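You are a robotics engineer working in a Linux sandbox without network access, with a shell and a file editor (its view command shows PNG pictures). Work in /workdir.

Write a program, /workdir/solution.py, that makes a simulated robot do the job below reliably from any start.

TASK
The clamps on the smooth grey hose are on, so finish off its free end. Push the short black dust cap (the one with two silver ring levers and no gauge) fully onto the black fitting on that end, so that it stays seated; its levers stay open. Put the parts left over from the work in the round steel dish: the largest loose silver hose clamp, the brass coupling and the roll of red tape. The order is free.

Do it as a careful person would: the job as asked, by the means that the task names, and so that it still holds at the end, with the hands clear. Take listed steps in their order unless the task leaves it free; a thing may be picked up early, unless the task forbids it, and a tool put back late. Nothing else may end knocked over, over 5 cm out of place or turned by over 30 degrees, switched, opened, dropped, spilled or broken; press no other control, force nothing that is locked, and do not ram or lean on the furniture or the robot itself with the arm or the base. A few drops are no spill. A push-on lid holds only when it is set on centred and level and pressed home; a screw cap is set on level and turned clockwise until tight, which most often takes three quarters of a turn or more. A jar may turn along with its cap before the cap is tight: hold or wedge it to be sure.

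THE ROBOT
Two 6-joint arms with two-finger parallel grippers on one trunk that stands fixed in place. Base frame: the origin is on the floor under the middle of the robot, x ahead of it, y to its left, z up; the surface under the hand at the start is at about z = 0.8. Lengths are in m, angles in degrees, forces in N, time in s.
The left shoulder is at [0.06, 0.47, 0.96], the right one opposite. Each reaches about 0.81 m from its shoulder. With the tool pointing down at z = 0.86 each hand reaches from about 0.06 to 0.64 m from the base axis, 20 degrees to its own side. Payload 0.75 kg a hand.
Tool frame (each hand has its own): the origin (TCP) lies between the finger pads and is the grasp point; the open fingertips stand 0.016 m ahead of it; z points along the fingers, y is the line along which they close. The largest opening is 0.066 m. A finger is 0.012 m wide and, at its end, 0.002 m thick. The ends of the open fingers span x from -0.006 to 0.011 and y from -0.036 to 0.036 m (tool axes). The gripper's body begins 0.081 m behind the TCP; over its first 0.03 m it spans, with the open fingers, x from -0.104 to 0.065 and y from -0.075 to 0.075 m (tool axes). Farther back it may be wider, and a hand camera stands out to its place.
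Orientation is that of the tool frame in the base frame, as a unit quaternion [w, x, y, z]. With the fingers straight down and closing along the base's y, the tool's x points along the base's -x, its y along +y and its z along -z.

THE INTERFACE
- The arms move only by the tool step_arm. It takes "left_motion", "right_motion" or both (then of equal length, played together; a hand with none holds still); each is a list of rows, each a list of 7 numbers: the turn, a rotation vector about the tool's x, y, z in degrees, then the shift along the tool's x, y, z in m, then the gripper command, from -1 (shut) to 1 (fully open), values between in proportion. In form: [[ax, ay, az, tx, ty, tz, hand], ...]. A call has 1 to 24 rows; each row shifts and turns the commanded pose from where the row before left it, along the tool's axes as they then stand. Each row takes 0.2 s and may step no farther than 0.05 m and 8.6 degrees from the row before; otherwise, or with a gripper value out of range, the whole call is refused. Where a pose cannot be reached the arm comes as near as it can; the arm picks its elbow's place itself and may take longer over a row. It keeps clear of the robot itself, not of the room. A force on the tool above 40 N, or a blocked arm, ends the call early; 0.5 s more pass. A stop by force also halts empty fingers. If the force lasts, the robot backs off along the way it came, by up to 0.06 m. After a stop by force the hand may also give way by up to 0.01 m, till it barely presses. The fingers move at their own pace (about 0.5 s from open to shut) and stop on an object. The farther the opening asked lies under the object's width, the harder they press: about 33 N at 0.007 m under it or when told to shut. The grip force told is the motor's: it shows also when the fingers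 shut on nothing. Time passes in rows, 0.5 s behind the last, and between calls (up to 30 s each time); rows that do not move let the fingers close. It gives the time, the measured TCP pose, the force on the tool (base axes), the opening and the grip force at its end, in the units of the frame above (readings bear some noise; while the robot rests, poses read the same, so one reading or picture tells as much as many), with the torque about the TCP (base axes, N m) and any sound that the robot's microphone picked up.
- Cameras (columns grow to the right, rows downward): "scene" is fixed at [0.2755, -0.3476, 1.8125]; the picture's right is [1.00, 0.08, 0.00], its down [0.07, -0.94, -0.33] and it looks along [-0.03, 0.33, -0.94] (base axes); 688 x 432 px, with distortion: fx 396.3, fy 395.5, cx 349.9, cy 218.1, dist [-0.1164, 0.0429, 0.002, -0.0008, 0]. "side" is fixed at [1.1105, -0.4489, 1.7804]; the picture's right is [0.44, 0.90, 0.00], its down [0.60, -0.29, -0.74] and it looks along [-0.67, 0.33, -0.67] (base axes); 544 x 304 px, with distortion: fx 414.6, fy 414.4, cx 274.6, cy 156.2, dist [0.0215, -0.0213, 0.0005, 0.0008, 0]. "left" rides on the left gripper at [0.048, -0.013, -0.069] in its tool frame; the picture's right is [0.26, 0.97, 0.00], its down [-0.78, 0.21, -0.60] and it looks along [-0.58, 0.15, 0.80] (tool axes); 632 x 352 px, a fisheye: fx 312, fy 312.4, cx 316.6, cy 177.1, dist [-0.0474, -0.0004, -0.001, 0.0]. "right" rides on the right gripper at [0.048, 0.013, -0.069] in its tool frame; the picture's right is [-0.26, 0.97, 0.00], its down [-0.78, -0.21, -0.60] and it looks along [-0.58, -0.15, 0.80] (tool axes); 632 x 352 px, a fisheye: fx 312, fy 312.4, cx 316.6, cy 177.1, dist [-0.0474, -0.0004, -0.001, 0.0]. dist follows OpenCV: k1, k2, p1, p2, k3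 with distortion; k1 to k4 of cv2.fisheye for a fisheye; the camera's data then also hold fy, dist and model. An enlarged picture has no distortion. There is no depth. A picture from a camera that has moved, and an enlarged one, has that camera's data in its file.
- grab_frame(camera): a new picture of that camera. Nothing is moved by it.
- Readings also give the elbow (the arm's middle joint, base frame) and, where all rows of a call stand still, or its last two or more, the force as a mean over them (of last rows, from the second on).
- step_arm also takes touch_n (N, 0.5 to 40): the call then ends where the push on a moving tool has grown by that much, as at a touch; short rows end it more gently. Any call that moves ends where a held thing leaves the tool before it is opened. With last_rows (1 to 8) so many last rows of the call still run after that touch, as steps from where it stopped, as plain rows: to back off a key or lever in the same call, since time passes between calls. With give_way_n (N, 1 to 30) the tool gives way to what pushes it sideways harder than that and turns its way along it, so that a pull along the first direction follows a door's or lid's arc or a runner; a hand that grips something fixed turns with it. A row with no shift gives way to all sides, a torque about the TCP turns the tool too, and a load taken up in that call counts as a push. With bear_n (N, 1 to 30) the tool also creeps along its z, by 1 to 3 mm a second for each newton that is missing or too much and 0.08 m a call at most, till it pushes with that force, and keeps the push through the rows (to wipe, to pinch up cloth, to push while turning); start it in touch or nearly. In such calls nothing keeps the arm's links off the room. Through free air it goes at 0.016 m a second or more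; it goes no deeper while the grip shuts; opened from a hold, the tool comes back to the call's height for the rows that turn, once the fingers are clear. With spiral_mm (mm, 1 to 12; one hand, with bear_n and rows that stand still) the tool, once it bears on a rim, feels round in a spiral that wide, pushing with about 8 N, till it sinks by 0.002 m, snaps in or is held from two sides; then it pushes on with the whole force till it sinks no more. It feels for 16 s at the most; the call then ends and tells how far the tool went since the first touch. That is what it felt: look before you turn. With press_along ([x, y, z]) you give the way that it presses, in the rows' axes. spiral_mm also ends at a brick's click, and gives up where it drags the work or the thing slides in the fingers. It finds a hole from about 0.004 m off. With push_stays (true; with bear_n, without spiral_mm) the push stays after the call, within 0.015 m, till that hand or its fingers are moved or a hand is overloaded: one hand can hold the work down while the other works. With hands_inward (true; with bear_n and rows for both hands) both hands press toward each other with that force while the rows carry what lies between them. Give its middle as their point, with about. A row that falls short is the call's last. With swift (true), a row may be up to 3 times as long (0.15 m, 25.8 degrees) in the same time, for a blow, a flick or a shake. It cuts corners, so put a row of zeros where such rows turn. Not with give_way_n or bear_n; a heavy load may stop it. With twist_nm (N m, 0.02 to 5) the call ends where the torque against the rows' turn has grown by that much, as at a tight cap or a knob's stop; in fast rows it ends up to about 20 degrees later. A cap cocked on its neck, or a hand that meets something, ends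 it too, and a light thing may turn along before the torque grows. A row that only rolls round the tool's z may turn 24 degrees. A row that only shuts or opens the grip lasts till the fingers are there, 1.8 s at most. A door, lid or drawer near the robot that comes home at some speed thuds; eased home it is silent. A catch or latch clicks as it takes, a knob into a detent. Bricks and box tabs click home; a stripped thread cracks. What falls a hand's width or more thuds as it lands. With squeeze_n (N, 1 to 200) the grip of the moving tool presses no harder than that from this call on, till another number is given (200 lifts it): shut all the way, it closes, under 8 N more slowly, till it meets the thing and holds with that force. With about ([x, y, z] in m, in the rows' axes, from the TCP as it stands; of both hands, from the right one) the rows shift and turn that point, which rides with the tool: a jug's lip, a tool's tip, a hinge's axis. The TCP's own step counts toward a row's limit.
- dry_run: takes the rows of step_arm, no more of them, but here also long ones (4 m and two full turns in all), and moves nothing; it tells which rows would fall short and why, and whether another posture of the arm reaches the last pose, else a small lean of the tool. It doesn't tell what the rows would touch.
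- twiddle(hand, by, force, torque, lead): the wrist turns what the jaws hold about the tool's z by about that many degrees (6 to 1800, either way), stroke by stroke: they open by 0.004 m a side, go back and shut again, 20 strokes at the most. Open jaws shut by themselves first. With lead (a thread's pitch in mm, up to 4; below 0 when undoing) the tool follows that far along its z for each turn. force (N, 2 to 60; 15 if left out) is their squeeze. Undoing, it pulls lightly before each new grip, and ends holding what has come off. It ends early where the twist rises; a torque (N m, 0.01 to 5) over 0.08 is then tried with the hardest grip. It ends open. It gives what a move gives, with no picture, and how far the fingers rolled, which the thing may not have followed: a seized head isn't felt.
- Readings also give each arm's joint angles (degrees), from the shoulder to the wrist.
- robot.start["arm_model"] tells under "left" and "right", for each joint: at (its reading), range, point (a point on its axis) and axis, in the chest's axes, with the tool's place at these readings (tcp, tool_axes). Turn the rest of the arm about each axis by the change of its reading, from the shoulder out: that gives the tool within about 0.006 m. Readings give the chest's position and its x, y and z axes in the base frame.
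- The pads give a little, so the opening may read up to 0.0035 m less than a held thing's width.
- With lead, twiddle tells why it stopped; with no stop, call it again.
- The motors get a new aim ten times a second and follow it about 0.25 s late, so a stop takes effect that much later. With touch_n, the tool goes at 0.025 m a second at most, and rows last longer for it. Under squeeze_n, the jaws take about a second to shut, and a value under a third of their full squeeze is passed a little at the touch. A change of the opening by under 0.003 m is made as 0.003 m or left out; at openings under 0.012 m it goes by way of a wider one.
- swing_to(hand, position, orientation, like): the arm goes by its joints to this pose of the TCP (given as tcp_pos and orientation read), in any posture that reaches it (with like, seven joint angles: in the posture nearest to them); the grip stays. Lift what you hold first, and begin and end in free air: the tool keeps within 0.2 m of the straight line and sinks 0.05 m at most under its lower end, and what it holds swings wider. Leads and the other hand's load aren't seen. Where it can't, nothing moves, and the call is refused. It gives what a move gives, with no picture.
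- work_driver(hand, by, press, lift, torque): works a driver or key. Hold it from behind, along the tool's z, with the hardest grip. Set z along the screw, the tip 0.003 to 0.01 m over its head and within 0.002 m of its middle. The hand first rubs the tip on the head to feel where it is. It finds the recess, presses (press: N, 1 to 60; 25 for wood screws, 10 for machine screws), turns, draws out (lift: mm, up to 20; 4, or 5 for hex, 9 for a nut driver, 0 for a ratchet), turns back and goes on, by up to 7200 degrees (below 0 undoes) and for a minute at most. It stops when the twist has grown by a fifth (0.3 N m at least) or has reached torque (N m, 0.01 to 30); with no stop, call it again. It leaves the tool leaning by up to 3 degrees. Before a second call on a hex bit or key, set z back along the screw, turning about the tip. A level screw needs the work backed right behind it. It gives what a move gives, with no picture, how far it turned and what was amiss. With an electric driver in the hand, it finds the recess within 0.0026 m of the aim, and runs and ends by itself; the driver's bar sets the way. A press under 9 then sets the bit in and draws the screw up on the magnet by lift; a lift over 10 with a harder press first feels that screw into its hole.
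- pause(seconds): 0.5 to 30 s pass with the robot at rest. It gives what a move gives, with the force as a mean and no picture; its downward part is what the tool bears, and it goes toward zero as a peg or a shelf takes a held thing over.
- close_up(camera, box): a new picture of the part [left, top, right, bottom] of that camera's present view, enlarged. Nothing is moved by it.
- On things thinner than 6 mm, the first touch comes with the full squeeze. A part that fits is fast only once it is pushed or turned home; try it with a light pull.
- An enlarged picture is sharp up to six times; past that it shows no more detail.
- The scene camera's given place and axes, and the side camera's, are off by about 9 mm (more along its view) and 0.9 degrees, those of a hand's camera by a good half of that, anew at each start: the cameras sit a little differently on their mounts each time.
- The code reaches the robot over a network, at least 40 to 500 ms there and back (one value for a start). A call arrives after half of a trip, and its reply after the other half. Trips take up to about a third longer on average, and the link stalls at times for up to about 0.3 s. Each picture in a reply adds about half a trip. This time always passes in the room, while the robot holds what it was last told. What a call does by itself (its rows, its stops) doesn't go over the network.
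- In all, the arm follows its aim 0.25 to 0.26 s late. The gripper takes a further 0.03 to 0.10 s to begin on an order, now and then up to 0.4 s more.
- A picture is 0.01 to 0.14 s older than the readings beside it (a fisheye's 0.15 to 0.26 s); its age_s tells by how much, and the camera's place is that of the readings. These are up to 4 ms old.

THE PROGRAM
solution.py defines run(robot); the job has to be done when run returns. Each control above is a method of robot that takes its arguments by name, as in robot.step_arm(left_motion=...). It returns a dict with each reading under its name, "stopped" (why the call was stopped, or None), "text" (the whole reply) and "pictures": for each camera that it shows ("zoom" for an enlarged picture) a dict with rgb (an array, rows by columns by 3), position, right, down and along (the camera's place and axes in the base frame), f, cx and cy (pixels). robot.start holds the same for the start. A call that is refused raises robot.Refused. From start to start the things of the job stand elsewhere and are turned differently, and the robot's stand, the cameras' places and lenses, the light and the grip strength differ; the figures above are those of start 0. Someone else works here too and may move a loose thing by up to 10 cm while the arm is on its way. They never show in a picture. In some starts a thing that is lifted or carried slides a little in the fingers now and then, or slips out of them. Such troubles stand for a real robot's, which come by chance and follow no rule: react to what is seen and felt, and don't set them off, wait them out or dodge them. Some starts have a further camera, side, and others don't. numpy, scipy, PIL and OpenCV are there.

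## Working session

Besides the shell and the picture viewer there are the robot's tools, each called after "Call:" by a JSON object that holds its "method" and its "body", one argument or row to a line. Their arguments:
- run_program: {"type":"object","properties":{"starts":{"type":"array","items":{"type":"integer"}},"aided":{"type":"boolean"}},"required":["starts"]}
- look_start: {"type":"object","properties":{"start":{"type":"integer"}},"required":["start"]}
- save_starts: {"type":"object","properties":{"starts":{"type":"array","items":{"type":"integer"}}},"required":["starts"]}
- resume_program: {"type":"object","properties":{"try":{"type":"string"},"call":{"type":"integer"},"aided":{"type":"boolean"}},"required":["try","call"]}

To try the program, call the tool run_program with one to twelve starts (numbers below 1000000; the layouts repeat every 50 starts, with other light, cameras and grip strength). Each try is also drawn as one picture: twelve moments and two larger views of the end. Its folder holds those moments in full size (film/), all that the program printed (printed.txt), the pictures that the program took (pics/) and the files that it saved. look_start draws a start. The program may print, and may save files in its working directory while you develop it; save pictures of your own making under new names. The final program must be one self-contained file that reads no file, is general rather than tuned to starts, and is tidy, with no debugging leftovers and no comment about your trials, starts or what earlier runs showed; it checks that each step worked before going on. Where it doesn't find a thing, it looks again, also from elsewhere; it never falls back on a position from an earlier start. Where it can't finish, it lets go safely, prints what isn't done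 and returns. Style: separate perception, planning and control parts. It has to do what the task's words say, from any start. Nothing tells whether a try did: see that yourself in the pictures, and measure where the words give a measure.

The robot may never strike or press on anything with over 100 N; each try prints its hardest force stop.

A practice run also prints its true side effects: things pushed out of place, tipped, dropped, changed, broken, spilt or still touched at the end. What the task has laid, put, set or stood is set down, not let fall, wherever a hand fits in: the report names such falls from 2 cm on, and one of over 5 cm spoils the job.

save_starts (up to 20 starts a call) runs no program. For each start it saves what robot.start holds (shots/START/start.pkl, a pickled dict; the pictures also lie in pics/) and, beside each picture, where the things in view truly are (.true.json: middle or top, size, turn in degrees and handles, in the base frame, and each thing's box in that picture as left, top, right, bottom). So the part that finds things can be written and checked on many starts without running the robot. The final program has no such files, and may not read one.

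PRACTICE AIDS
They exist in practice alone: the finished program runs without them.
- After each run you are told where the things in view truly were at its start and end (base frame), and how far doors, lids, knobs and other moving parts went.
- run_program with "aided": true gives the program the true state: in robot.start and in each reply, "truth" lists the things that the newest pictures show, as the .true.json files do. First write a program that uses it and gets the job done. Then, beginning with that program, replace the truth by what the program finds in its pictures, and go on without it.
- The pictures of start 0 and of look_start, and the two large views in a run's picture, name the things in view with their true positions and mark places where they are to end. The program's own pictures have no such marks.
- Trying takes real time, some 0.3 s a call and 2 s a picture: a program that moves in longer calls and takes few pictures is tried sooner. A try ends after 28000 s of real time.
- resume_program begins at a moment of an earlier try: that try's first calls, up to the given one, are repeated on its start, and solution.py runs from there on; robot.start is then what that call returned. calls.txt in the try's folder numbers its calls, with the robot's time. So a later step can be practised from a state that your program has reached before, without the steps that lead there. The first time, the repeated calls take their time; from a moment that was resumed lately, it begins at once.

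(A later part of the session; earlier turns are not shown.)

View /workdir/v/a.png

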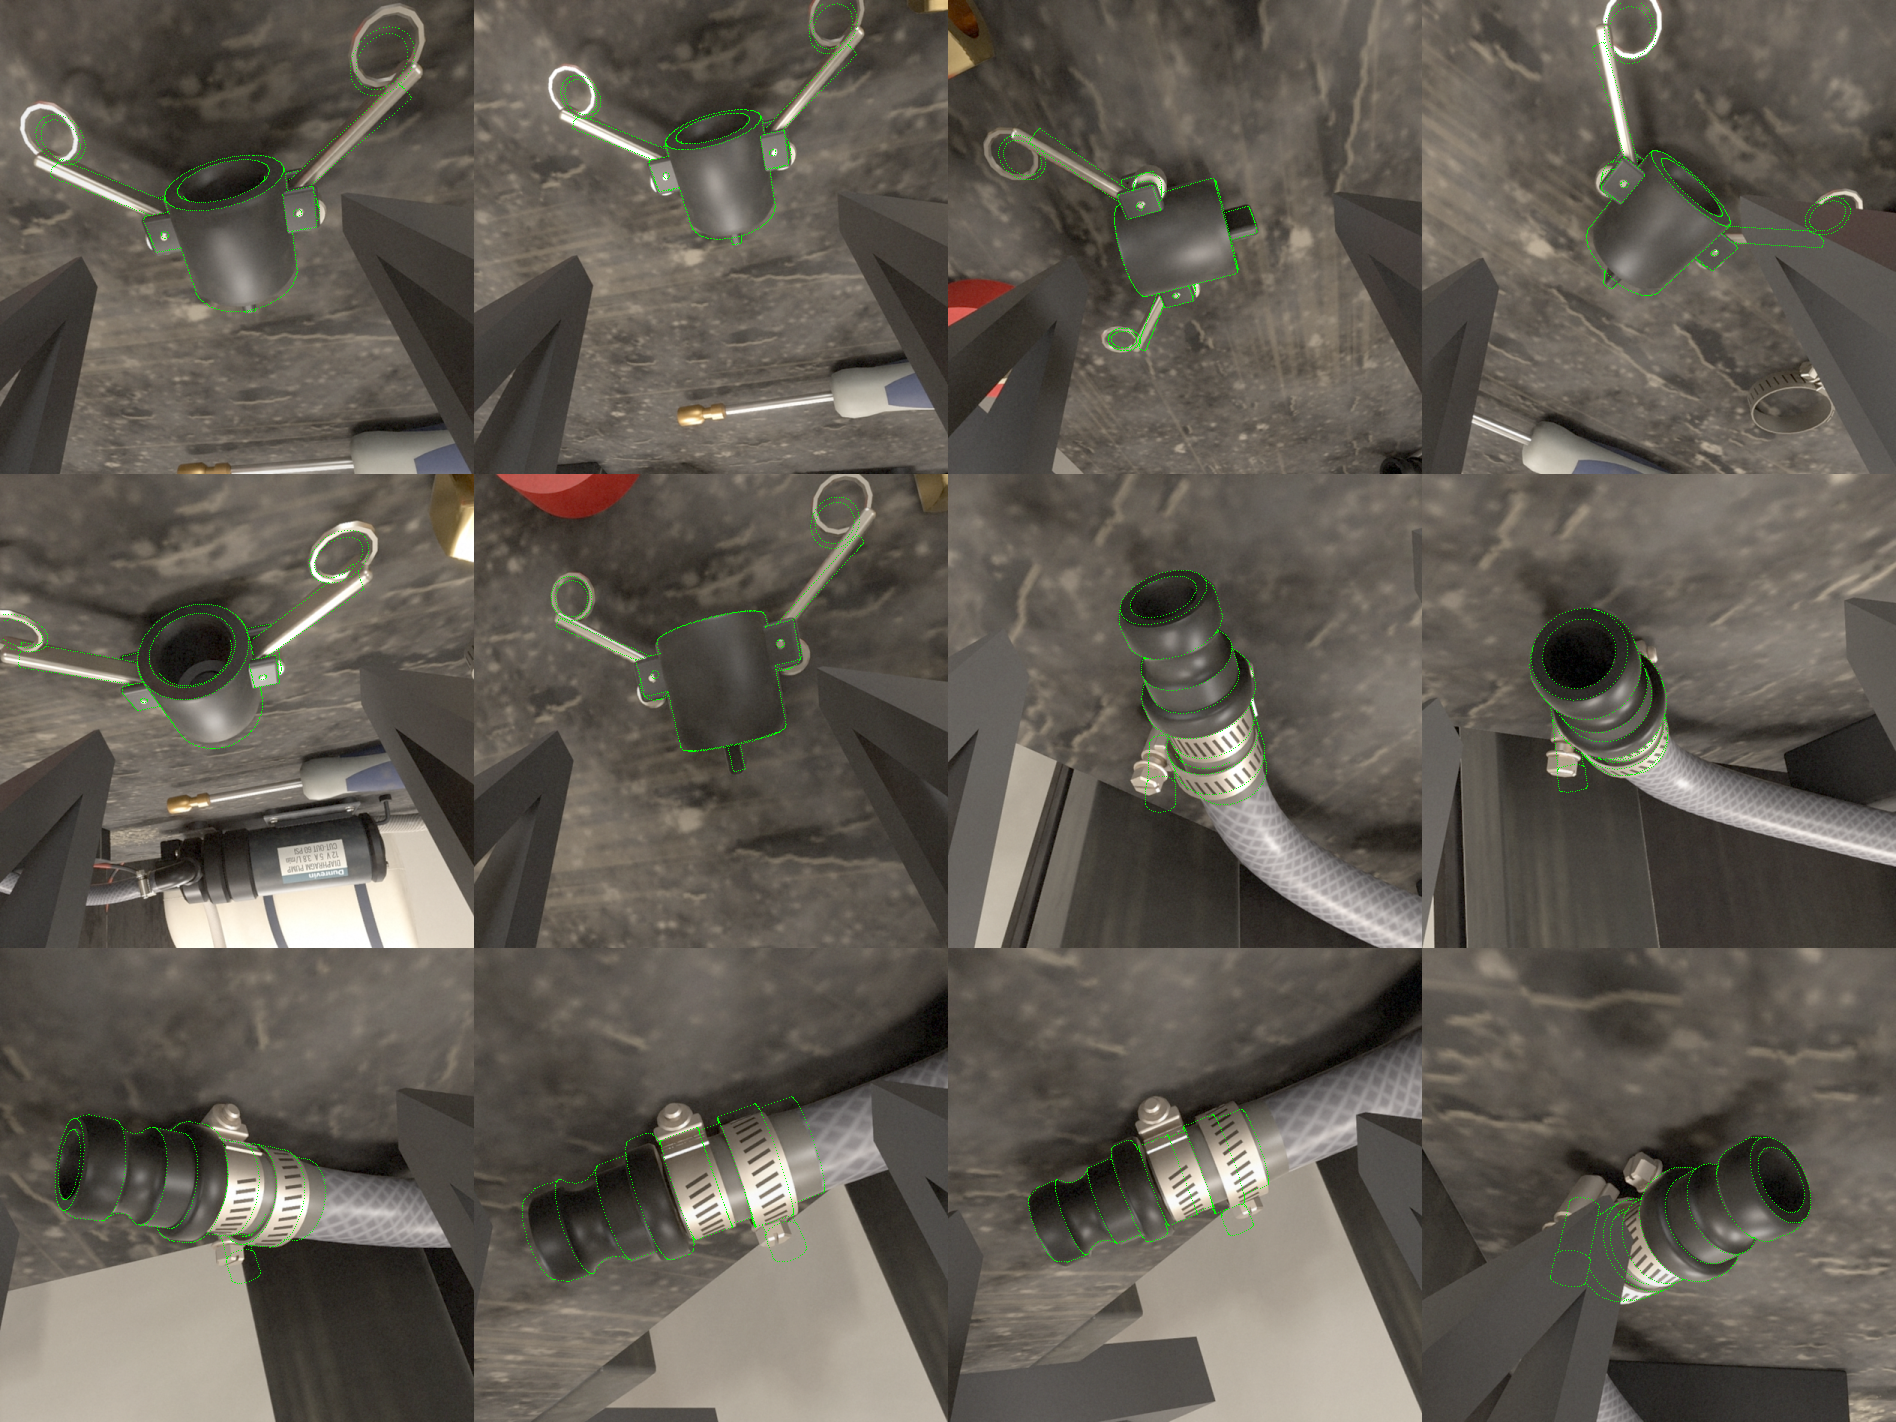

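```bash
cd /workdir; ls; ls src exp tools runs; wc -l src/* exp/* tools/*; cat src/10_geometry.py
```

```text
__pycache__
exp
pics
runs
shots
solution.py
src
start0
tools
v
exp:
e1.py
e2.py
e3.py
models0.py

runs:
003_start0
004_start3
005_start3
006_start7
007_start7

src:
10_geometry.py
20_fit.py
50_control.py

tools:
build.sh
dev.py
kin.py
mont.py
trace.py
tstat.py
wrap.py
  147 src/10_geometry.py
  289 src/20_fit.py
  116 src/50_control.py
   24 exp/e1.py
   31 exp/e2.py
   20 exp/e3.py
   29 exp/models0.py
    6 tools/build.sh
   41 tools/dev.py
   31 tools/kin.py
   13 tools/mont.py
    9 tools/trace.py
   15 tools/tstat.py
   25 tools/wrap.py
  796 total
import cv2
import numpy as np
from scipy import ndimage
from scipy.optimize import least_squares
from scipy.spatial.transform import Rotation

# ---------------------------------------------------------------------------
# Geometry
# ---------------------------------------------------------------------------

UP = np.array([0.0, 0.0, 1.0])


def unit(v):
    v = np.asarray(v, float)
    return v / np.maximum(np.linalg.norm(v, axis=-1, keepdims=True), 1e-12)


def heading(degrees):
    """The level unit vector with this bearing."""
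    a = np.radians(degrees)
    return np.array([np.cos(a), np.sin(a), 0.0])


def bearing(v):
    return float(np.degrees(np.arctan2(v[1], v[0])))


def wrap(degrees, period=360.0):
    return (degrees + period / 2) % period - period / 2


def angle_between(a, b):
    return float(np.degrees(np.arccos(np.clip(unit(a) @ unit(b), -1, 1))))


def turn(axis, degrees):
    return Rotation.from_rotvec(unit(axis) * np.radians(degrees)).as_matrix()


def turn_onto(a, b):
    """The least rotation that takes direction a to direction b."""
    return turn(np.cross(a, b), angle_between(a, b))


class Pose:
    """A rigid motion; pose @ pose chains them and pose(points) applies one."""

    def __init__(self, p=(0, 0, 0), R=None):
        self.p = np.array(p, float)
        self.R = np.eye(3) if R is None else np.array(R, float)

    def __matmul__(self, other):
        return Pose(self.p + self.R @ other.p, self.R @ other.R)

    def __call__(self, points):
        return np.asarray(points, float) @ self.R.T + self.p

    @staticmethod
    def from_vector(v):
        return Pose(v[:3], Rotation.from_rotvec(v[3:6]).as_matrix())

    def vector(self):
        return np.r_[self.p, Rotation.from_matrix(self.R).as_rotvec()]

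    def inv(self):
        return Pose(-self.R.T @ self.p, self.R.T)

    def shifted(self, by):
        return Pose(self.p + by, self.R)

    def turned(self, R, about=None):
        about = self.p if about is None else about
        return Pose(about + R @ (self.p - about), R @ self.R)

    def gap_to(self, other):
        """Distance and angle in degrees to another pose."""
        angle = Rotation.from_matrix(self.R.T @ other.R).magnitude()
        return float(np.linalg.norm(other.p - self.p)), float(np.degrees(angle))

    def toward(self, other, share):
        rotvec = Rotation.from_matrix(self.R.T @ other.R).as_rotvec()
        return Pose(self.p + share * (other.p - self.p),
                    self.R @ Rotation.from_rotvec(share * rotvec).as_matrix())


def frame(p, x, z=UP):
    """The pose at p with this x axis and its z axis as near to z as can be."""
    x = unit(x)
    y = unit(np.cross(z, x))
    return Pose(p, np.column_stack([x, y, np.cross(x, y)]))


class View:
    """A picture with its lens and the camera's pose (x right, y down, z ahead)."""

    def __init__(self, picture):
        self.rgb = np.asarray(picture["rgb"])
        self.height, self.width = self.rgb.shape[:2]
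        axes = np.column_stack([picture["right"], picture["down"], picture["along"]])
        self.pose = Pose(picture["position"], Rotation.from_matrix(axes).as_matrix())
        self.f = np.array([picture["f"], picture.get("fy", picture["f"])], float)
        self.c = np.array([picture["cx"], picture["cy"]], float)
        self.model = picture.get("model") if picture.get("dist") is not None else None
        self.dist = np.array(picture["dist"], float) if self.model else None

    def project(self, points):
        """Pixels of points; those behind the camera come out far off the picture."""
        q = (np.asarray(points, float) - self.pose.p) @ self.pose.R
        ahead = q[..., 2:] > 1e-3
        xy = q[..., :2] / np.where(ahead, q[..., 2:], 1.0)
        r2 = np.sum(xy * xy, -1, keepdims=True)
        if self.model == "fisheye":
            r = np.sqrt(r2) + 1e-9
            t = np.arctan(r)
            xy = xy * t * np.polyval(np.r_[self.dist[3::-1], 1.0], t * t) / r
        elif self.model:
            k1, k2, p1, p2, k3 = self.dist
            x, y = xy[..., :1], xy[..., 1:]
            xy = xy * (1 + r2 * (k1 + r2 * (k2 + r2 * k3))) + np.concatenate(
                [2 * p1 * x * y + p2 * (r2 + 2 * x * x), p1 * (r2 + 2 * y * y) + 2 * p2 * x * y], -1)
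            ahead = ahead & (r2 < 2.0)
        return np.where(ahead, xy * self.f + self.c, -1e4)

    def rays(self, pixels):
        pixels = np.asarray(pixels, float)
        xy = ((pixels - self.c) / self.f).reshape(-1, 1, 2)
        if self.model == "fisheye":
            xy = cv2.fisheye.undistortPoints(xy, np.eye(3), self.dist[:4])
        elif self.model:
            xy = cv2.undistortPoints(xy, np.eye(3), self.dist)
        xy = xy.reshape(pixels.shape)
        return unit(np.concatenate([xy, np.ones_like(xy[..., :1])], -1)) @ self.pose.R.T

    def on_level(self, pixels, z):
        rays = self.rays(pixels)
        return self.pose.p + rays * (z - self.pose.p[2]) / rays[..., 2:]

    def shows(self, pixels, margin=2):
        u, v = pixels[..., 0], pixels[..., 1]
        return (u >= margin) & (v >= margin) & (u < self.width - 1 - margin) & (v < self.height - 1 - margin)


def sample(image, pixels):
    """Bilinear samples of an image at an array of pixels with two leading axes."""
    pixels = np.asarray(pixels, np.float32)
    return cv2.remap(image, pixels[..., 0], pixels[..., 1], cv2.INTER_LINEAR)
```

```bash
cd /workdir; cat src/20_fit.py; cat src/50_control.py
```

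```text
# ---------------------------------------------------------------------------
# Perception: fitting solid models to the edges in a picture
# ---------------------------------------------------------------------------

MM = 0.001
EDGE_STEP = 0.7 * MM


def spaced(a, b):
    count = max(1, int(round(np.linalg.norm(b - a) / EDGE_STEP)))
    return a + (b - a) * ((np.arange(count) + 0.5) / count)[:, None]


class Lathe:
    """A turned solid about x. Its profile runs anticlockwise through (x, radius[, crease weight]), in mm."""

    CELL = 0.1 * MM
    MARCH = np.r_[0.5, 1, np.arange(2, 20, 1.5), np.arange(20, 70, 3)] * MM

    def __init__(self, profile, pose=Pose(), weight=1.0):
        self.pose, self.weight = pose, weight
        self.corners = np.array([p[:2] for p in profile], float) * MM
        self.creases = [p[2] if len(p) > 2 else 0.0 for p in profile]
        run = np.roll(self.corners, -1, 0) - self.corners
        self.normals = unit(np.column_stack([run[:, 1], -run[:, 0]]))
        self.low = np.array([self.corners[:, 0].min() - 2 * self.CELL, 0.0])
        cells = np.round((self.corners - self.low) / self.CELL).astype(np.int32)
        self.section = np.zeros(cells.max(0)[::-1] + 3, np.uint8)
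        cv2.fillPoly(self.section, [cells], 1)
        self.section = cv2.erode(self.section, np.ones((3, 3), np.uint8)) > 0

    def curves(self, eye):
        """Yields (name, points, tangents, weight) of outlines and creases as seen from the eye."""
        off_axis, toward = np.hypot(eye[1], eye[2]), np.arctan2(eye[2], eye[1])
        for i, (x, r) in enumerate(self.corners):
            before, after = self.normals[i - 1], self.normals[i]
            if r > 0:
                phi = np.linspace(0, 2 * np.pi, max(12, int(2 * np.pi * r / EDGE_STEP)), endpoint=False)
                look = np.array([np.full_like(phi, eye[0] - x), off_axis * np.cos(phi - toward) - r])
                front_a, front_b = before @ look > 0, after @ look > 0
                convex = before[0] * after[1] - before[1] * after[0] > 0
                weight = np.where(front_a & front_b, self.creases[i], (front_a != front_b) * convex)
                keep, c, s = weight > 0, np.cos(phi), np.sin(phi)
                yield ((i, 0), np.column_stack([np.full_like(phi, x), r * c, r * s])[keep],
                       np.column_stack([0 * c, -s, c])[keep], weight[keep])
            if after[1] > 0.05:
                cosine = (r - after[0] * (eye[0] - x) / after[1]) / max(off_axis, 1e-9)
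                x2, r2 = self.corners[(i + 1) % len(self.corners)]
                for side in (1, -1) if abs(cosine) < 1 else ():
                    phi = toward + side * np.arccos(cosine)
                    a, b = (np.array([u, v * np.cos(phi), v * np.sin(phi)]) for u, v in ((x, r), (x2, r2)))
                    points = spaced(a, b)
                    yield (i, side), points, np.tile(unit(b - a), (len(points), 1)), np.ones(len(points))

    def hides(self, points, eye):
        steps = points[:, None] + unit(eye - points)[:, None] * self.MARCH[:, None]
        column = np.round((steps[..., 0] - self.low[0]) / self.CELL).astype(int)
        row = np.round(np.hypot(steps[..., 1], steps[..., 2]) / self.CELL).astype(int)
        rows, columns = self.section.shape
        return self.section[np.minimum(row, rows - 1), np.clip(column, 0, columns - 1)].any(1)


class Prism:
    """A convex solid between two like polygons (mm); without ends, the edges of the first give no outline."""

    def __init__(self, first, second, pose=Pose(), weight=1.0, crease=0.0, ends=True):
        self.pose, self.weight, self.crease = pose, weight, crease
        n = len(first)
        self.corners = np.array([*first, *second], float) * MM
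        faces = [[i, (i + 1) % n, (i + 1) % n + n, i + n] for i in range(n)] + [range(n), range(n, 2 * n)]
        self.middles = np.array([self.corners[list(face)].mean(0) for face in faces])
        normals = np.array([np.linalg.svd(self.corners[list(face)] - middle)[2][2]
                            for face, middle in zip(faces, self.middles)])
        self.normals = normals * np.sign(np.sum(normals * (self.middles - self.corners.mean(0)), 1))[:, None]
        self.edges = [(i, i + n, (i - 1) % n, i) for i in range(n)]
        self.edges += [(i + n, (i + 1) % n + n, i, n + 1) for i in range(n)]
        self.edges += [(i, (i + 1) % n, i, n) for i in range(n) if ends]

    def curves(self, eye):
        front = np.sum(self.normals * (eye - self.middles), 1) > 0
        for i, (a, b, face_a, face_b) in enumerate(self.edges):
            weight = self.crease if front[face_a] and front[face_b] else float(front[face_a] != front[face_b])
            if weight:
                points = spaced(self.corners[a], self.corners[b])
                tangents = np.tile(unit(self.corners[b] - self.corners[a]), (len(points), 1))
                yield (i, 0), points, tangents, np.full(len(points), weight)

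    def hides(self, points, eye, margin=-0.15 * MM):
        limits = np.sum(self.normals * self.middles, 1) + margin
        height, rate = points @ self.normals.T - limits, (eye - points) @ self.normals.T
        crossing = -height / np.where(np.abs(rate) < 1e-12, 1e-12, rate)
        enter = np.where(rate < 0, crossing, 0.0).max(1)
        leave = np.where(rate >= 0, crossing, 1.0).min(1)
        return np.maximum(enter, 0.0) < leave


class Marks:
    """Straight edges (mm) that hide nothing."""

    def __init__(self, lines, pose=Pose(), weight=1.0):
        self.pose, self.weight = pose, weight
        self.lines = np.array(lines, float) * MM

    def curves(self, eye):
        for i, (a, b) in enumerate(self.lines):
            points = spaced(a, b)
            yield (i, 0), points, np.tile(unit(b - a), (len(points), 1)), np.ones(len(points))

    def hides(self, points, eye):
        return np.zeros(len(points), bool)


def block(low, high, pose=Pose(), **options):
    corners = [(low[0], low[1]), (high[0], low[1]), (high[0], high[1]), (low[0], high[1])]
    return Prism([(*c, low[2]) for c in corners], [(*c, high[2]) for c in corners], pose, **options)


def disc(x0, x1, radius, pose=Pose(), crease=0.0, weight=1.0):
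    return Lathe([(x1, 0), (x1, radius, crease), (x0, radius, crease), (x0, 0)], pose, weight)


def upright_at(x, y, z=0.0):
    """The pose that stands a lathe's axis along z, at a place given in mm."""
    return frame(np.array([x, y, z]) * MM, UP, (1, 0, 0))


class Outline:
    """The edge points of a model at a pose that a view should show, in the model's frame."""

    def __init__(self, parts, pose, view, others=()):
        eye = pose.inv()(view.pose.p)
        self.names, chunks = [], []
        for k, part in enumerate(parts):
            for name, points, tangents, weight in part.curves(part.pose.inv()(eye)) if part.weight else ():
                chunks.append(np.column_stack([part.pose(points), tangents @ part.pose.R.T, weight * part.weight,
                                               np.full(len(points), len(self.names))]))
                self.names.append((k, *name))
        table = np.concatenate(chunks)
        table = table[view.shows(view.project(pose(table[:, :3])), 4)]
        for part, where in [(part, pose) for part in parts] + list(others):
            inward = (where @ part.pose).inv()
            table = table[~part.hides((inward @ pose)(table[:, :3]), inward(view.pose.p))]
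        self.points, self.tangents = table[:, :3], table[:, 3:6]
        self.weights, self.curve = table[:, 6], table[:, 7].astype(int)

    def in_picture(self, pose, view):
        """The pixels of the points, and the unit normals of the edges there."""
        pixels = view.project(pose(self.points))
        along = unit(view.project(pose(self.points + 0.1 * MM * self.tangents)) - pixels)
        return pixels, np.column_stack([-along[:, 1], along[:, 0]])


class EdgeImage:
    """Gradients of a view at several scales, in units of the picture's usual contrast."""

    def __init__(self, view, plane=None):
        self.view = view
        self.plane = np.sqrt(view.rgb.astype(np.float32).mean(2) + 4) if plane is None else plane
        self.cache = {}

    def gradient(self, sigma):
        sigma = 2 ** (round(2 * np.log2(max(sigma, 1.0))) / 2)
        if sigma not in self.cache:
            smooth = cv2.GaussianBlur(self.plane, (0, 0), sigma)
            g = np.dstack([cv2.Sobel(smooth, cv2.CV_32F, 1, 0), cv2.Sobel(smooth, cv2.CV_32F, 0, 1)])
            self.cache[sigma] = g / max(float(np.median(np.linalg.norm(g, axis=2))), 1e-6)
        return self.cache[sigma]

    def direction_field(self, sigma, blur):
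        """Thinned edges as doubled-angle vectors, spread by the blur."""
        g = self.gradient(sigma)
        size = np.linalg.norm(g, axis=2) + 1e-6
        grid = np.dstack(np.meshgrid(np.arange(size.shape[1]), np.arange(size.shape[0])))
        step = g / size[..., None]
        crest = (size >= sample(size, grid + step)) & (size > sample(size, grid - step))
        strength = crest * size ** 2 / (size ** 2 + 6.0)
        c, s = step[..., 0], step[..., 1]
        field = np.dstack([strength * (c * c - s * s), strength * 2 * c * s]).astype(np.float32)
        return cv2.GaussianBlur(field, (0, 0), blur) * np.float32(2.5 * blur)

    def match(self, outline, pose, reach):
        """For each outline point: its pixel and normal, the pixels to the likeliest edge, and that edge's worth."""
        pixels, normals = outline.in_picture(pose, self.view)
        scale = self.scale(pose(outline.points.mean(0)))
        span = max(reach * scale, 2.0)
        offsets = np.linspace(-span, span, 2 * int(min(np.ceil(span * 1.5), 24)) + 1)
        g = sample(self.gradient(max(0.1 * MM * scale, span / 14)),
                   pixels[:, None] + offsets[:, None] * normals[:, None])
        across = np.einsum("nkc,nc->nk", g, normals)
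        aslant = np.abs(g[..., 0] * normals[:, 1:] - g[..., 1] * normals[:, :1])
        total, count = np.stack([across, aslant]), np.ones((len(pixels), 1))
        pooled = total.copy()
        for k in (1, 2):
            near = ((outline.curve[k:] == outline.curve[:-k])
                    & (np.linalg.norm(outline.points[k:] - outline.points[:-k], axis=1) < 3 * EDGE_STEP))[:, None]
            pooled[:, k:] += total[:, :-k] * near
            pooled[:, :-k] += total[:, k:] * near
            count[k:] += near
            count[:-k] += near
        across, aslant = np.abs(pooled[0]) / count, pooled[1] / count
        worth = np.maximum(across - aslant, 0) / (across + 1.5)
        worth[:, 1:-1] *= (across[:, 1:-1] >= across[:, :-2]) & (across[:, 1:-1] > across[:, 2:])
        best = 1 + np.argmax((worth * np.exp(-(offsets / span) ** 2))[:, 1:-1], 1)
        rows = np.arange(len(best))
        a, b, c = (across[rows, best + k] for k in (-1, 0, 1))
        fraction = np.clip(0.5 * (a - c) / np.minimum(a - 2 * b + c, -1e-6), -0.5, 0.5)
        return pixels, normals, offsets[best] + fraction * (offsets[1] - offsets[0]), worth[rows, best]

    def scale(self, point):
        """Pixels per metre at a point."""
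        return self.view.f[0] / np.linalg.norm(point - self.view.pose.p)


class Fitter:
    """Finds the pose of a model in a picture, near a guess with the given spreads (mm, degrees; model axes)."""

    def __init__(self, parts, image, guess, spreads, others=()):
        self.parts, self.image, self.guess, self.others = parts, image, guess, others
        self.spreads = np.r_[np.array(spreads[:3]) * MM, np.radians(spreads[3:])]

    def outline(self, pose):
        return Outline(self.parts, pose, self.image.view, self.others)

    def stray(self, pose):
        return (self.guess.inv() @ pose).vector() / self.spreads

    def refine(self, pose, reaches):
        """Pulls the pose onto edges within shrinking reaches (mm); gives it with the share of edges met."""
        view, score = self.image.view, 0.0
        for reach in reaches:
            outline = self.outline(pose)
            if len(outline.points) < 20:
                return pose, 0.0
            scale = self.image.scale(pose(outline.points.mean(0)))
            for _ in range(3):
                pixels, normals, offsets, worth = self.image.match(outline, pose, reach * MM)
                nudged = [pose @ Pose.from_vector(1e-5 * axis) for axis in np.eye(6)]
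                rates = np.column_stack([np.sum((view.project(p(outline.points)) - pixels) * normals, 1)
                                         for p in nudged]) / 1e-5
                noise, step = max(0.3 * reach * MM * scale, 0.6), np.zeros(6)
                for _ in range(4):
                    weights = worth * outline.weights / (1 + ((offsets - rates @ step) / noise) ** 2) ** 2
                    weighted = rates.T * weights / (4 * noise ** 2)
                    step = np.linalg.solve(weighted @ rates + np.diag(self.spreads ** -2.0),
                                           weighted @ offsets - self.stray(pose) / self.spreads)
                pose = pose @ Pose.from_vector(step)
            met = worth * np.exp(-((offsets - rates @ step) / max(0.25 * MM * scale, 1.0)) ** 2)
            score = float(met @ outline.weights / outline.weights.sum())
        return pose, score

    def rough(self, count, blur):
        """The likeliest poses of a sweep over the spreads, judged by blurred edges (mm)."""
        view, rng = self.image.view, np.random.default_rng(0)
        outline = self.outline(self.guess)
        if len(outline.points) < 20:
            return []
        middle = self.guess(outline.points.mean(0))
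        scale, sight = self.image.scale(middle), unit(middle - view.pose.p)
        field = self.image.direction_field(0.25 * blur * MM * scale, max(blur * MM * scale, 1.0))
        reach = 2.5 * self.spreads[:3].max() * scale
        steps = np.linspace(-reach, reach, 2 * int(min(reach / (blur * MM * scale), 20) + 1) + 1)
        shifts = np.stack(np.meshgrid(steps, steps), -1).reshape(-1, 2)
        across = view.rays(view.project(middle) + shifts) * np.linalg.norm(middle - view.pose.p)
        moves = view.pose.p + across - middle
        penalty = 0.004 * np.sum((moves @ self.guess.R / self.spreads[:3]) ** 2, 1)
        depth_spread = np.linalg.norm(sight @ self.guess.R * self.spreads[:3])
        few = slice(None, None, max(1, len(outline.points) // 220))
        found = []
        for trial in range(60):
            jitter = rng.normal(size=4) * (trial > 0)
            pose = (self.guess @ Pose.from_vector(np.r_[0, 0, 0, jitter[1:] * self.spreads[3:]])).shifted(
                sight * jitter[0] * depth_spread)
            pixels, normals = (a[few] for a in outline.in_picture(pose, view))
            c, s = normals.T
            doubled = np.column_stack([c * c - s * s, 2 * c * s]) * outline.weights[few, None]
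            scores = np.einsum("snc,nc->s", sample(field, shifts[:, None] + pixels), doubled)
            scores = scores / outline.weights[few].sum() - penalty
            best = int(np.argmax(scores))
            found.append((scores[best], pose.shifted(moves[best])))
        return [pose for _, pose in sorted(found, key=lambda f: -f[0])[:count]]

    def solve(self, count=6, blur=1.0):
        """The best pose and its score."""
        starts = [self.guess] + self.rough(count, blur)
        results = [self.refine(pose, (2.5 * blur, 1.3 * blur, 0.7)) for pose in starts]
        pose, _ = max(results, key=lambda r: r[1] - 0.002 * np.sum(self.stray(r[0]) ** 2))
        return self.refine(pose, (0.7, 0.45))


# ---------------------------------------------------------------------------
# Control
# ---------------------------------------------------------------------------

FULL_OPENING = 0.066


class Arm:
    """What is known of one arm: its readings and the pose that it was last told."""

    def __init__(self, name, reply):
        self.name = name
        self.grip = 1.0
        self.read(reply)
        self.aim = self.pose

    def read(self, reply):
        w, x, y, z = reply[self.name + "_orientation"]
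        self.pose = Pose(reply[self.name + "_tcp_pos"], Rotation.from_quat([x, y, z, w]).as_matrix())
        self.width = reply[self.name + "_gripper_width"]
        self.force = np.array(reply.get(self.name + "_mean force", reply[self.name + "_ft_force"]))
        self.joints = np.array(reply[self.name + "_joint angles"])


def row_between(a, b, grip):
    step = (a.inv() @ b).vector()
    return [*np.degrees(step[3:]).tolist(), *step[:3].tolist(), float(grip)]


def rows_needed(a, b, pace):
    distance, angle = a.gap_to(b)
    return max(1, int(np.ceil(max(distance / pace, angle / 8.0) - 1e-6)))


class Rig:
    """The robot's arms and cameras, driven in the base frame."""

    def __init__(self, robot):
        self.robot = robot
        self.left, self.right = Arm("left", robot.start), Arm("right", robot.start)
        self.arms = (self.left, self.right)
        self.reply = robot.start

    def take(self, reply):
        self.reply = reply
        for arm in self.arms:
            arm.read(reply)
        return reply

    def play(self, paths, **options):
        """Plays equally long lists of poses; False where the robot did not get through them."""
        count = len(next(iter(paths.values())))
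        for first in range(0, count, 24):
            motions = {}
            for arm, path in paths.items():
                poses = [arm.aim] + path[first:first + 24]
                motions[arm.name + "_motion"] = [row_between(a, b, arm.grip) for a, b in zip(poses, poses[1:])]
                arm.aim = poses[-1]
            reply = self.take(self.robot.step_arm(**motions, **options))
            if reply["stopped"] or "out of reach" in reply["text"]:
                for arm in paths:
                    arm.aim = arm.pose
                return False
        return True

    def move(self, arm, *goals, pace=0.035, **options):
        path, last = [], arm.aim
        for goal in goals:
            count = rows_needed(last, goal, pace)
            path += [last.toward(goal, (i + 1) / count) for i in range(count)]
            last = goal
        return self.play({arm: path}, **options)

    def move_both(self, left_goal, right_goal, pace=0.035, **options):
        goals = {self.left: left_goal, self.right: right_goal}
        count = max(rows_needed(arm.aim, goal, pace) for arm, goal in goals.items())
        return self.play({arm: [arm.aim.toward(goal, (i + 1) / count) for i in range(count)]
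                          for arm, goal in goals.items()}, **options)

    def settle(self, arm, goal, within=0.0008, tries=4):
        """Leads the soft arm on until it reads the goal."""
        for _ in range(tries):
            distance, angle = arm.pose.gap_to(goal)
            if distance < within and angle < 0.8:
                break
            aim = Pose(arm.aim.p + goal.p - arm.pose.p, goal.R @ arm.pose.R.T @ arm.aim.R)
            if aim.gap_to(goal)[0] > 0.03 or not self.move(arm, aim):
                return False
        return True

    def set_grip(self, arm, opening, squeeze=200):
        arm.grip = float(np.clip(2 * opening / FULL_OPENING - 1, -1, 1))
        return self.play({arm: [arm.aim] * 3}, squeeze_n=squeeze)

    def rest(self, seconds=0.5):
        return self.take(self.robot.pause(seconds=seconds))

    def picture(self, camera):
        return View(self.robot.grab_frame(camera=camera)["pictures"][camera])

    def close_up(self, camera, centre, half):
        """An enlargement of the square round this pixel, moved to lie within the camera's picture."""
        size = np.array(self.robot.start["pictures"][camera]["rgb"].shape[1::-1])
        half = int(min(half, size.min() // 2))
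        u, v = np.clip(np.round(centre), half, size - half).astype(int).tolist()
        reply = self.robot.close_up(camera=camera, box=[u - half, v - half, u + half, v + half])
        return View(reply["pictures"]["zoom"])


def hand_pose(p, camera_side, pitch=0.0, roll=0.0):
    """Fingers down, the camera's side on that bearing; pitch leans the hand to that side, roll about it."""
    x = heading(camera_side)
    upright = frame(p, x, -UP)
    return upright.turned(turn(x, roll) @ turn(np.cross(UP, x), pitch))
```

```bash
cd /workdir; cat exp/models0.py; cat tools/dev.py tools/build.sh tools/wrap.py tools/kin.py tools/trace.py
```

```text
def cap_parts(q):
    R=q['R'];L=q['L'];f=q['f'];g=q['g']
    parts=[Lathe([(0,q['rm'],0.6),(0,R-f),(-0.3*f,R-0.3*f,0.5),(-f,R),(-L+g,R),(-L+0.3*g,R-0.3*g,0.5),(-L,R-g),(-L,0),(-28,0),(-28,q['rb']),(-q['ch'],q['rb'],0.0)]),
           block((-q['lugx'],-q['lugy'],-q['lugz']),(-L,q['lugy'],q['lugz']),weight=0.7)]
    for s in (1,-1):
        side=Pose(R=turn((1,0,0),90-90*s))
        for z in (1,-1):
            zs=sorted((z*q['ez0'],z*q['ez1']))
            parts.append(block((q['ex0'],17,zs[0]),(q['ex1'],q['ey'],zs[1]),side,weight=0.7))
        parts.append(disc(-q['pz'],q['pz'],q['pr'],side@upright_at(q['px'],q['py']),crease=1.0,weight=2.0))
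        parts.append(disc(-q['cz'],q['cz'],q['cr'],side@upright_at(q['cx'],q['cy']),crease=0.3))
        lever=side@frame(np.array([q['lx'],q['ly'],0])*MM,heading(q['la']))
        t,h=q['lt'],q['lh']; c=0.6
        sec=[(-t,-h+c),(-t+c,-h),(t-c,-h),(t,-h+c),(t,h-c),(t-c,h),(-t+c,h),(-t,h-c)]
        parts.append(Prism([(0,*p) for p in sec],[(q['ll'],*p) for p in sec],lever,ends=False))
        parts.append(Lathe([(q['w']*np.cos(a),q['rr']+q['w']*np.sin(a)) for a in np.radians(np.arange(0,360,60))],side@upright_at(q['rx'],q['ry']),weight=0.6))
    return parts
CAPQ=dict(R=18.4,L=38,f=1.0,g=1.5,rm=14,rb=12.5,ch=1.5,lugx=48,lugy=2,lugz=7,ez0=5,ez1=7.5,ex0=-17,ex1=-5,ey=25.5,pz=8,pr=1.2,px=-11,py=20.4,cz=4,cr=5,cx=-14,cy=22,lx=-7,ly=20,la=55,lt=1.5,lh=4,ll=36,w=0.7,rr=6.5,rx=21,ry=44)
def fit_parts(q):
    R=q['R'];C=q['C'];f=q['f']
    g0,g1,gr=q['g0'],q['g1'],q['gr']
    groove=[(g0+(g1-g0)*t,R-(R-gr)*(1-(2*t-1)**2)) for t in (0.15,0.32,0.5,0.68,0.85)]
    parts=[Lathe([(0,q['rb'],0.7),(0,q['rt'],0.5),(q['tx'],R),(g0,R,0.7),*groove,(g1,R,0.6),(q['c0'],R,0.4),(q['c0'],C-f),(q['c0']-0.3*f,C-0.3*f),(q['c0']-f,C),(q['c1']+f,C),(q['c1']+0.3*f,C-0.3*f),(q['c1'],C-f),(q['c1'],q['H']),(-66,q['H']),(-66,q['rb'])]),
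       Lathe([(q['b0'],q['H']),(q['b0'],q['B'],1.0),(q['b1'],q['B'],1.0),(q['b1'],q['H'])],weight=1.3),
       Lathe([(q['d0'],q['H']),(q['d0'],q['D'],1.0),(q['d1'],q['D'],1.0),(q['d1'],q['H'])],Pose(np.array([0,q['dy'],q['dz']])*MM),weight=1.0),
       disc(q['s0'],q['s1'],q['sr'],Pose(R=turn((1,0,0),q['sa']))@upright_at(q['sx'],q['sy']),weight=0.7),
       disc(-q['hl'],q['s0'],q['hr'],Pose(R=turn((1,0,0),q['sa']))@upright_at(q['sx'],q['sy']),weight=0.4)]
    return parts
FITQ=dict(R=11.9,C=15,f=1.5,g0=-9,g1=-19,gr=9.5,rb=8,rt=10.5,tx=-3,c0=-27,c1=-34,H=11.5,b0=-35,b1=-44,B=12.3,d0=-49,d1=-58,D=13.5,dy=1.0,dz=0,s0=9,s1=15,sr=4.2,sa=0,sx=-55,sy=18,hl=7,hr=3.8)
import sys,glob,json,pickle,os
sys.path.insert(0,'/workdir/tools')
from mont import mont,lab
for _f in sorted(glob.glob('/workdir/src/[0-8]*.py')): exec(compile(open(_f).read(),_f,'exec'))
np.set_printoptions(precision=4,suppress=True,linewidth=170)
def start(s): return pickle.load(open(f'/workdir/shots/{s}/start.pkl','rb'))
def truth(s,cam='*'):
    T={}
    for f in glob.glob(f'/workdir/shots/{s}/pics/000_{cam}.true.json'):
        for t in json.load(open(f))['things']: T[t['name']]=t
    return T
def loadpic(f):
    d=json.load(open(f[:-4]+'.json')); d['rgb']=cv2.imread(f)[...,::-1].copy(); return d
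def ortho(v,x0,x1,y0,y1,z,res=0.001,grid=0.05):
    # picture up = +x, left = +y
    xs=np.arange(x1,x0,-res); ys=np.arange(y1,y0,-res)
    P=np.stack(np.broadcast_arrays(xs[:,None],ys[None,:],z),-1)
    im=sample(v.rgb,v.project(P))[...,::-1].copy()
    im=(255*(im/255.)**0.6).astype(np.uint8)
    if grid:
        for x in np.arange(np.ceil(x0/grid)*grid,x1,grid):
            for y in np.arange(np.ceil(y0/grid)*grid,y1,grid):
                cv2.circle(im,(int(round((y1-y)/res)),int(round((x1-x)/res))),1,(0,255,0),-1)
            cv2.putText(im,'%.2f'%x,(0,int((x1-x)/res)),0,0.35,(0,255,0))
        for y in np.arange(np.ceil(y0/grid)*grid,y1,grid*2): cv2.putText(im,'%.2f'%y,(int((y1-y)/res)-12,im.shape[0]-3),0,0.35,(0,255,0))
    return im
def gam(im,g=0.7): return (255*(im/255.)**g).astype(np.uint8)
def sheet(fs,cols,size,out='/workdir/v/a.png',g=0.7):
    ims=[]
    for f in fs:
        im=cv2.imread(f); k=size/im.shape[1]
        ims.append(lab(cv2.resize(gam(im,g),None,fx=k,fy=k,interpolation=cv2.INTER_AREA),f.split('/')[-3][-9:]+' '+f.split('/')[-1][:-4]))
    mont(ims,cols,out)
def overlay(view,items,g=0.6,k=1):
    im=gam(view.rgb[...,::-1],g).copy()
    if k!=1: im=cv2.resize(im,None,fx=k,fy=k,interpolation=cv2.INTER_CUBIC if k>1 else cv2.INTER_AREA)
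    for j,it in enumerate(items):
        parts,pose=it[:2]; o=Outline(parts,pose,view,it[2] if len(it)>2 else ())
        for p in view.project(pose(o.points)):
            cv2.circle(im,(int(round((p[0]+.5)*k-.5)),int(round((p[1]+.5)*k-.5))),0 if k<1 else 1,[(0,255,0),(255,100,255),(255,255,0)][j%3],-1)
    return im
#!/bin/bash
# build.sh main.py [clean]
cd /workdir
cat src/[0-8]*.py $1 > solution.py
[ -z "$2" ] && cat tools/wrap.py >> solution.py
python3 -m py_compile solution.py && wc -l solution.py


import pickle as _pickle
class _Rec:
    def __init__(s, robot):
        s._r = robot; s.start = robot.start; s.Refused = robot.Refused; s.log = [('start', {}, _slim(robot.start))]; s.n = 0
    def __getattr__(s, name):
        def f(**k):
            r = getattr(s._r, name)(**k); s.log.append((name, k, _slim(r)))
            if r.get('stopped') or 'out of reach' in r['text'] or 'sound' in r['text'] or 'heard' in r['text']:
                print('   [%d] %s' % (len(s.log) - 1, name), r.get('stopped'), [l for l in r['text'].split('\n') if not l.startswith(('left_', 'right_', 'chest', 'clock', 'left joints', 'right joints'))])
            return r
        return f
def _slim(r):
    r = dict(r)
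    r['pictures'] = {c: {k: v for k, v in p.items() if k != 'rgb'} for c, p in r.get('pictures', {}).items()}
    return r
_run = run
def run(robot):
    np.set_printoptions(precision=4, suppress=True, linewidth=170)
    rec = _Rec(robot)
    try:
        _run(rec)
    finally:
        _pickle.dump(rec.log, open('log.pkl', 'wb'))
class Kin:
    def __init__(s,m):
        s.at=np.array(m['at']); s.pt=np.array(m['point'])+[0,0,0.96]; s.ax=np.array(m['axis']); s.t=Pose(np.array(m['tcp'])+[0,0,0.96],Rotation.from_matrix(np.array(m['tool_axes']).T).as_matrix()); s.ids=[0,1,3,4,5,6]
    def fk(s,q):
        T=Pose(); A=[];P=[]
        for i in s.ids:
            A.append(T.R@unit(s.ax[i])); P.append(T(s.pt[i]))
            R=turn(s.ax[i],q[i]-s.at[i]); T=T@Pose(s.pt[i]-R@s.pt[i],R)
        T=T@s.t
        J=np.array([np.r_[np.cross(a,T.p-p),a] for a,p in zip(A,P)]).T
        return T,J
    def ik(s,G,q):
        q=np.array(q,float)
        for _ in range(20):
            T,J=s.fk(q); e=np.r_[G.p-T.p,Rotation.from_matrix(G.R@T.R.T).as_rotvec()]
            q[s.ids]+=np.degrees(np.linalg.solve(J.T@J+1e-6*np.eye(6),J.T@e))
        return q
def rpose(r,h):
    w,x,y,z=r[h+'_orientation']; return Pose(r[h+'_tcp_pos'],Rotation.from_quat([x,y,z,w]).as_matrix())
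def joint_trace(run,h,a=0,b=10**6,pr=True):
    L=pickle.load(open(run+'/log.pkl','rb')); K=Kin(L[0][2]['arm_model'][h]); aim=rpose(L[0][2],h); out=[]
    for i,(n,k,r) in enumerate(L):
        if 'clock' not in r: continue
        for row in k.get(h+'_motion',[]): aim=aim@Pose.from_vector(np.r_[row[3:6],np.radians(row[:3])])
        P=rpose(r,h)
        if r['stopped'] or 'out of reach' in r['text']: aim=P
        if (h+'_motion') not in k or not a<=i<=b: continue
        q=K.ik(P,r[h+'_joint angles']); qa=K.ik(aim,q); T,J=K.fk(q); tau=J.T@np.r_[r[h+'_ft_force'],r[h+'_torque']]
        out.append((q[K.ids],(qa-q)[K.ids],-tau))
        if pr: print(i,len(k[h+'_motion']),' '.join('%7.2f'%x for x in q[K.ids]),'|',' '.join('%5.2f'%x for x in (qa-q)[K.ids]),'|',' '.join('%5.2f'%x for x in -tau))
    return np.array(out)
import sys,pickle,numpy as np
np.set_printoptions(precision=1,suppress=True,linewidth=200)
L=pickle.load(open(sys.argv[1]+'/log.pkl','rb')); a=int(sys.argv[3]); b=int(sys.argv[4])
for i,(n,k,r) in enumerate(L):
    if a<=i<=b and 'clock' in r:
        out=[]
        for h in sys.argv[2].split(','):
            m=k.get(h+'_motion'); out+=[h[0],len(m) if m else 0,np.array(m)[:,3:6].sum(0)*1000 if m else '',np.array(r[h+'_tcp_pos'])*1000,np.array(r[h+'_ft_force']),'w%.1f'%(r[h+'_gripper_width']*1000),r[h+'_gripper_force']]
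        print(i,n[:5],r['clock'],*out,r['stopped'] or '')
```

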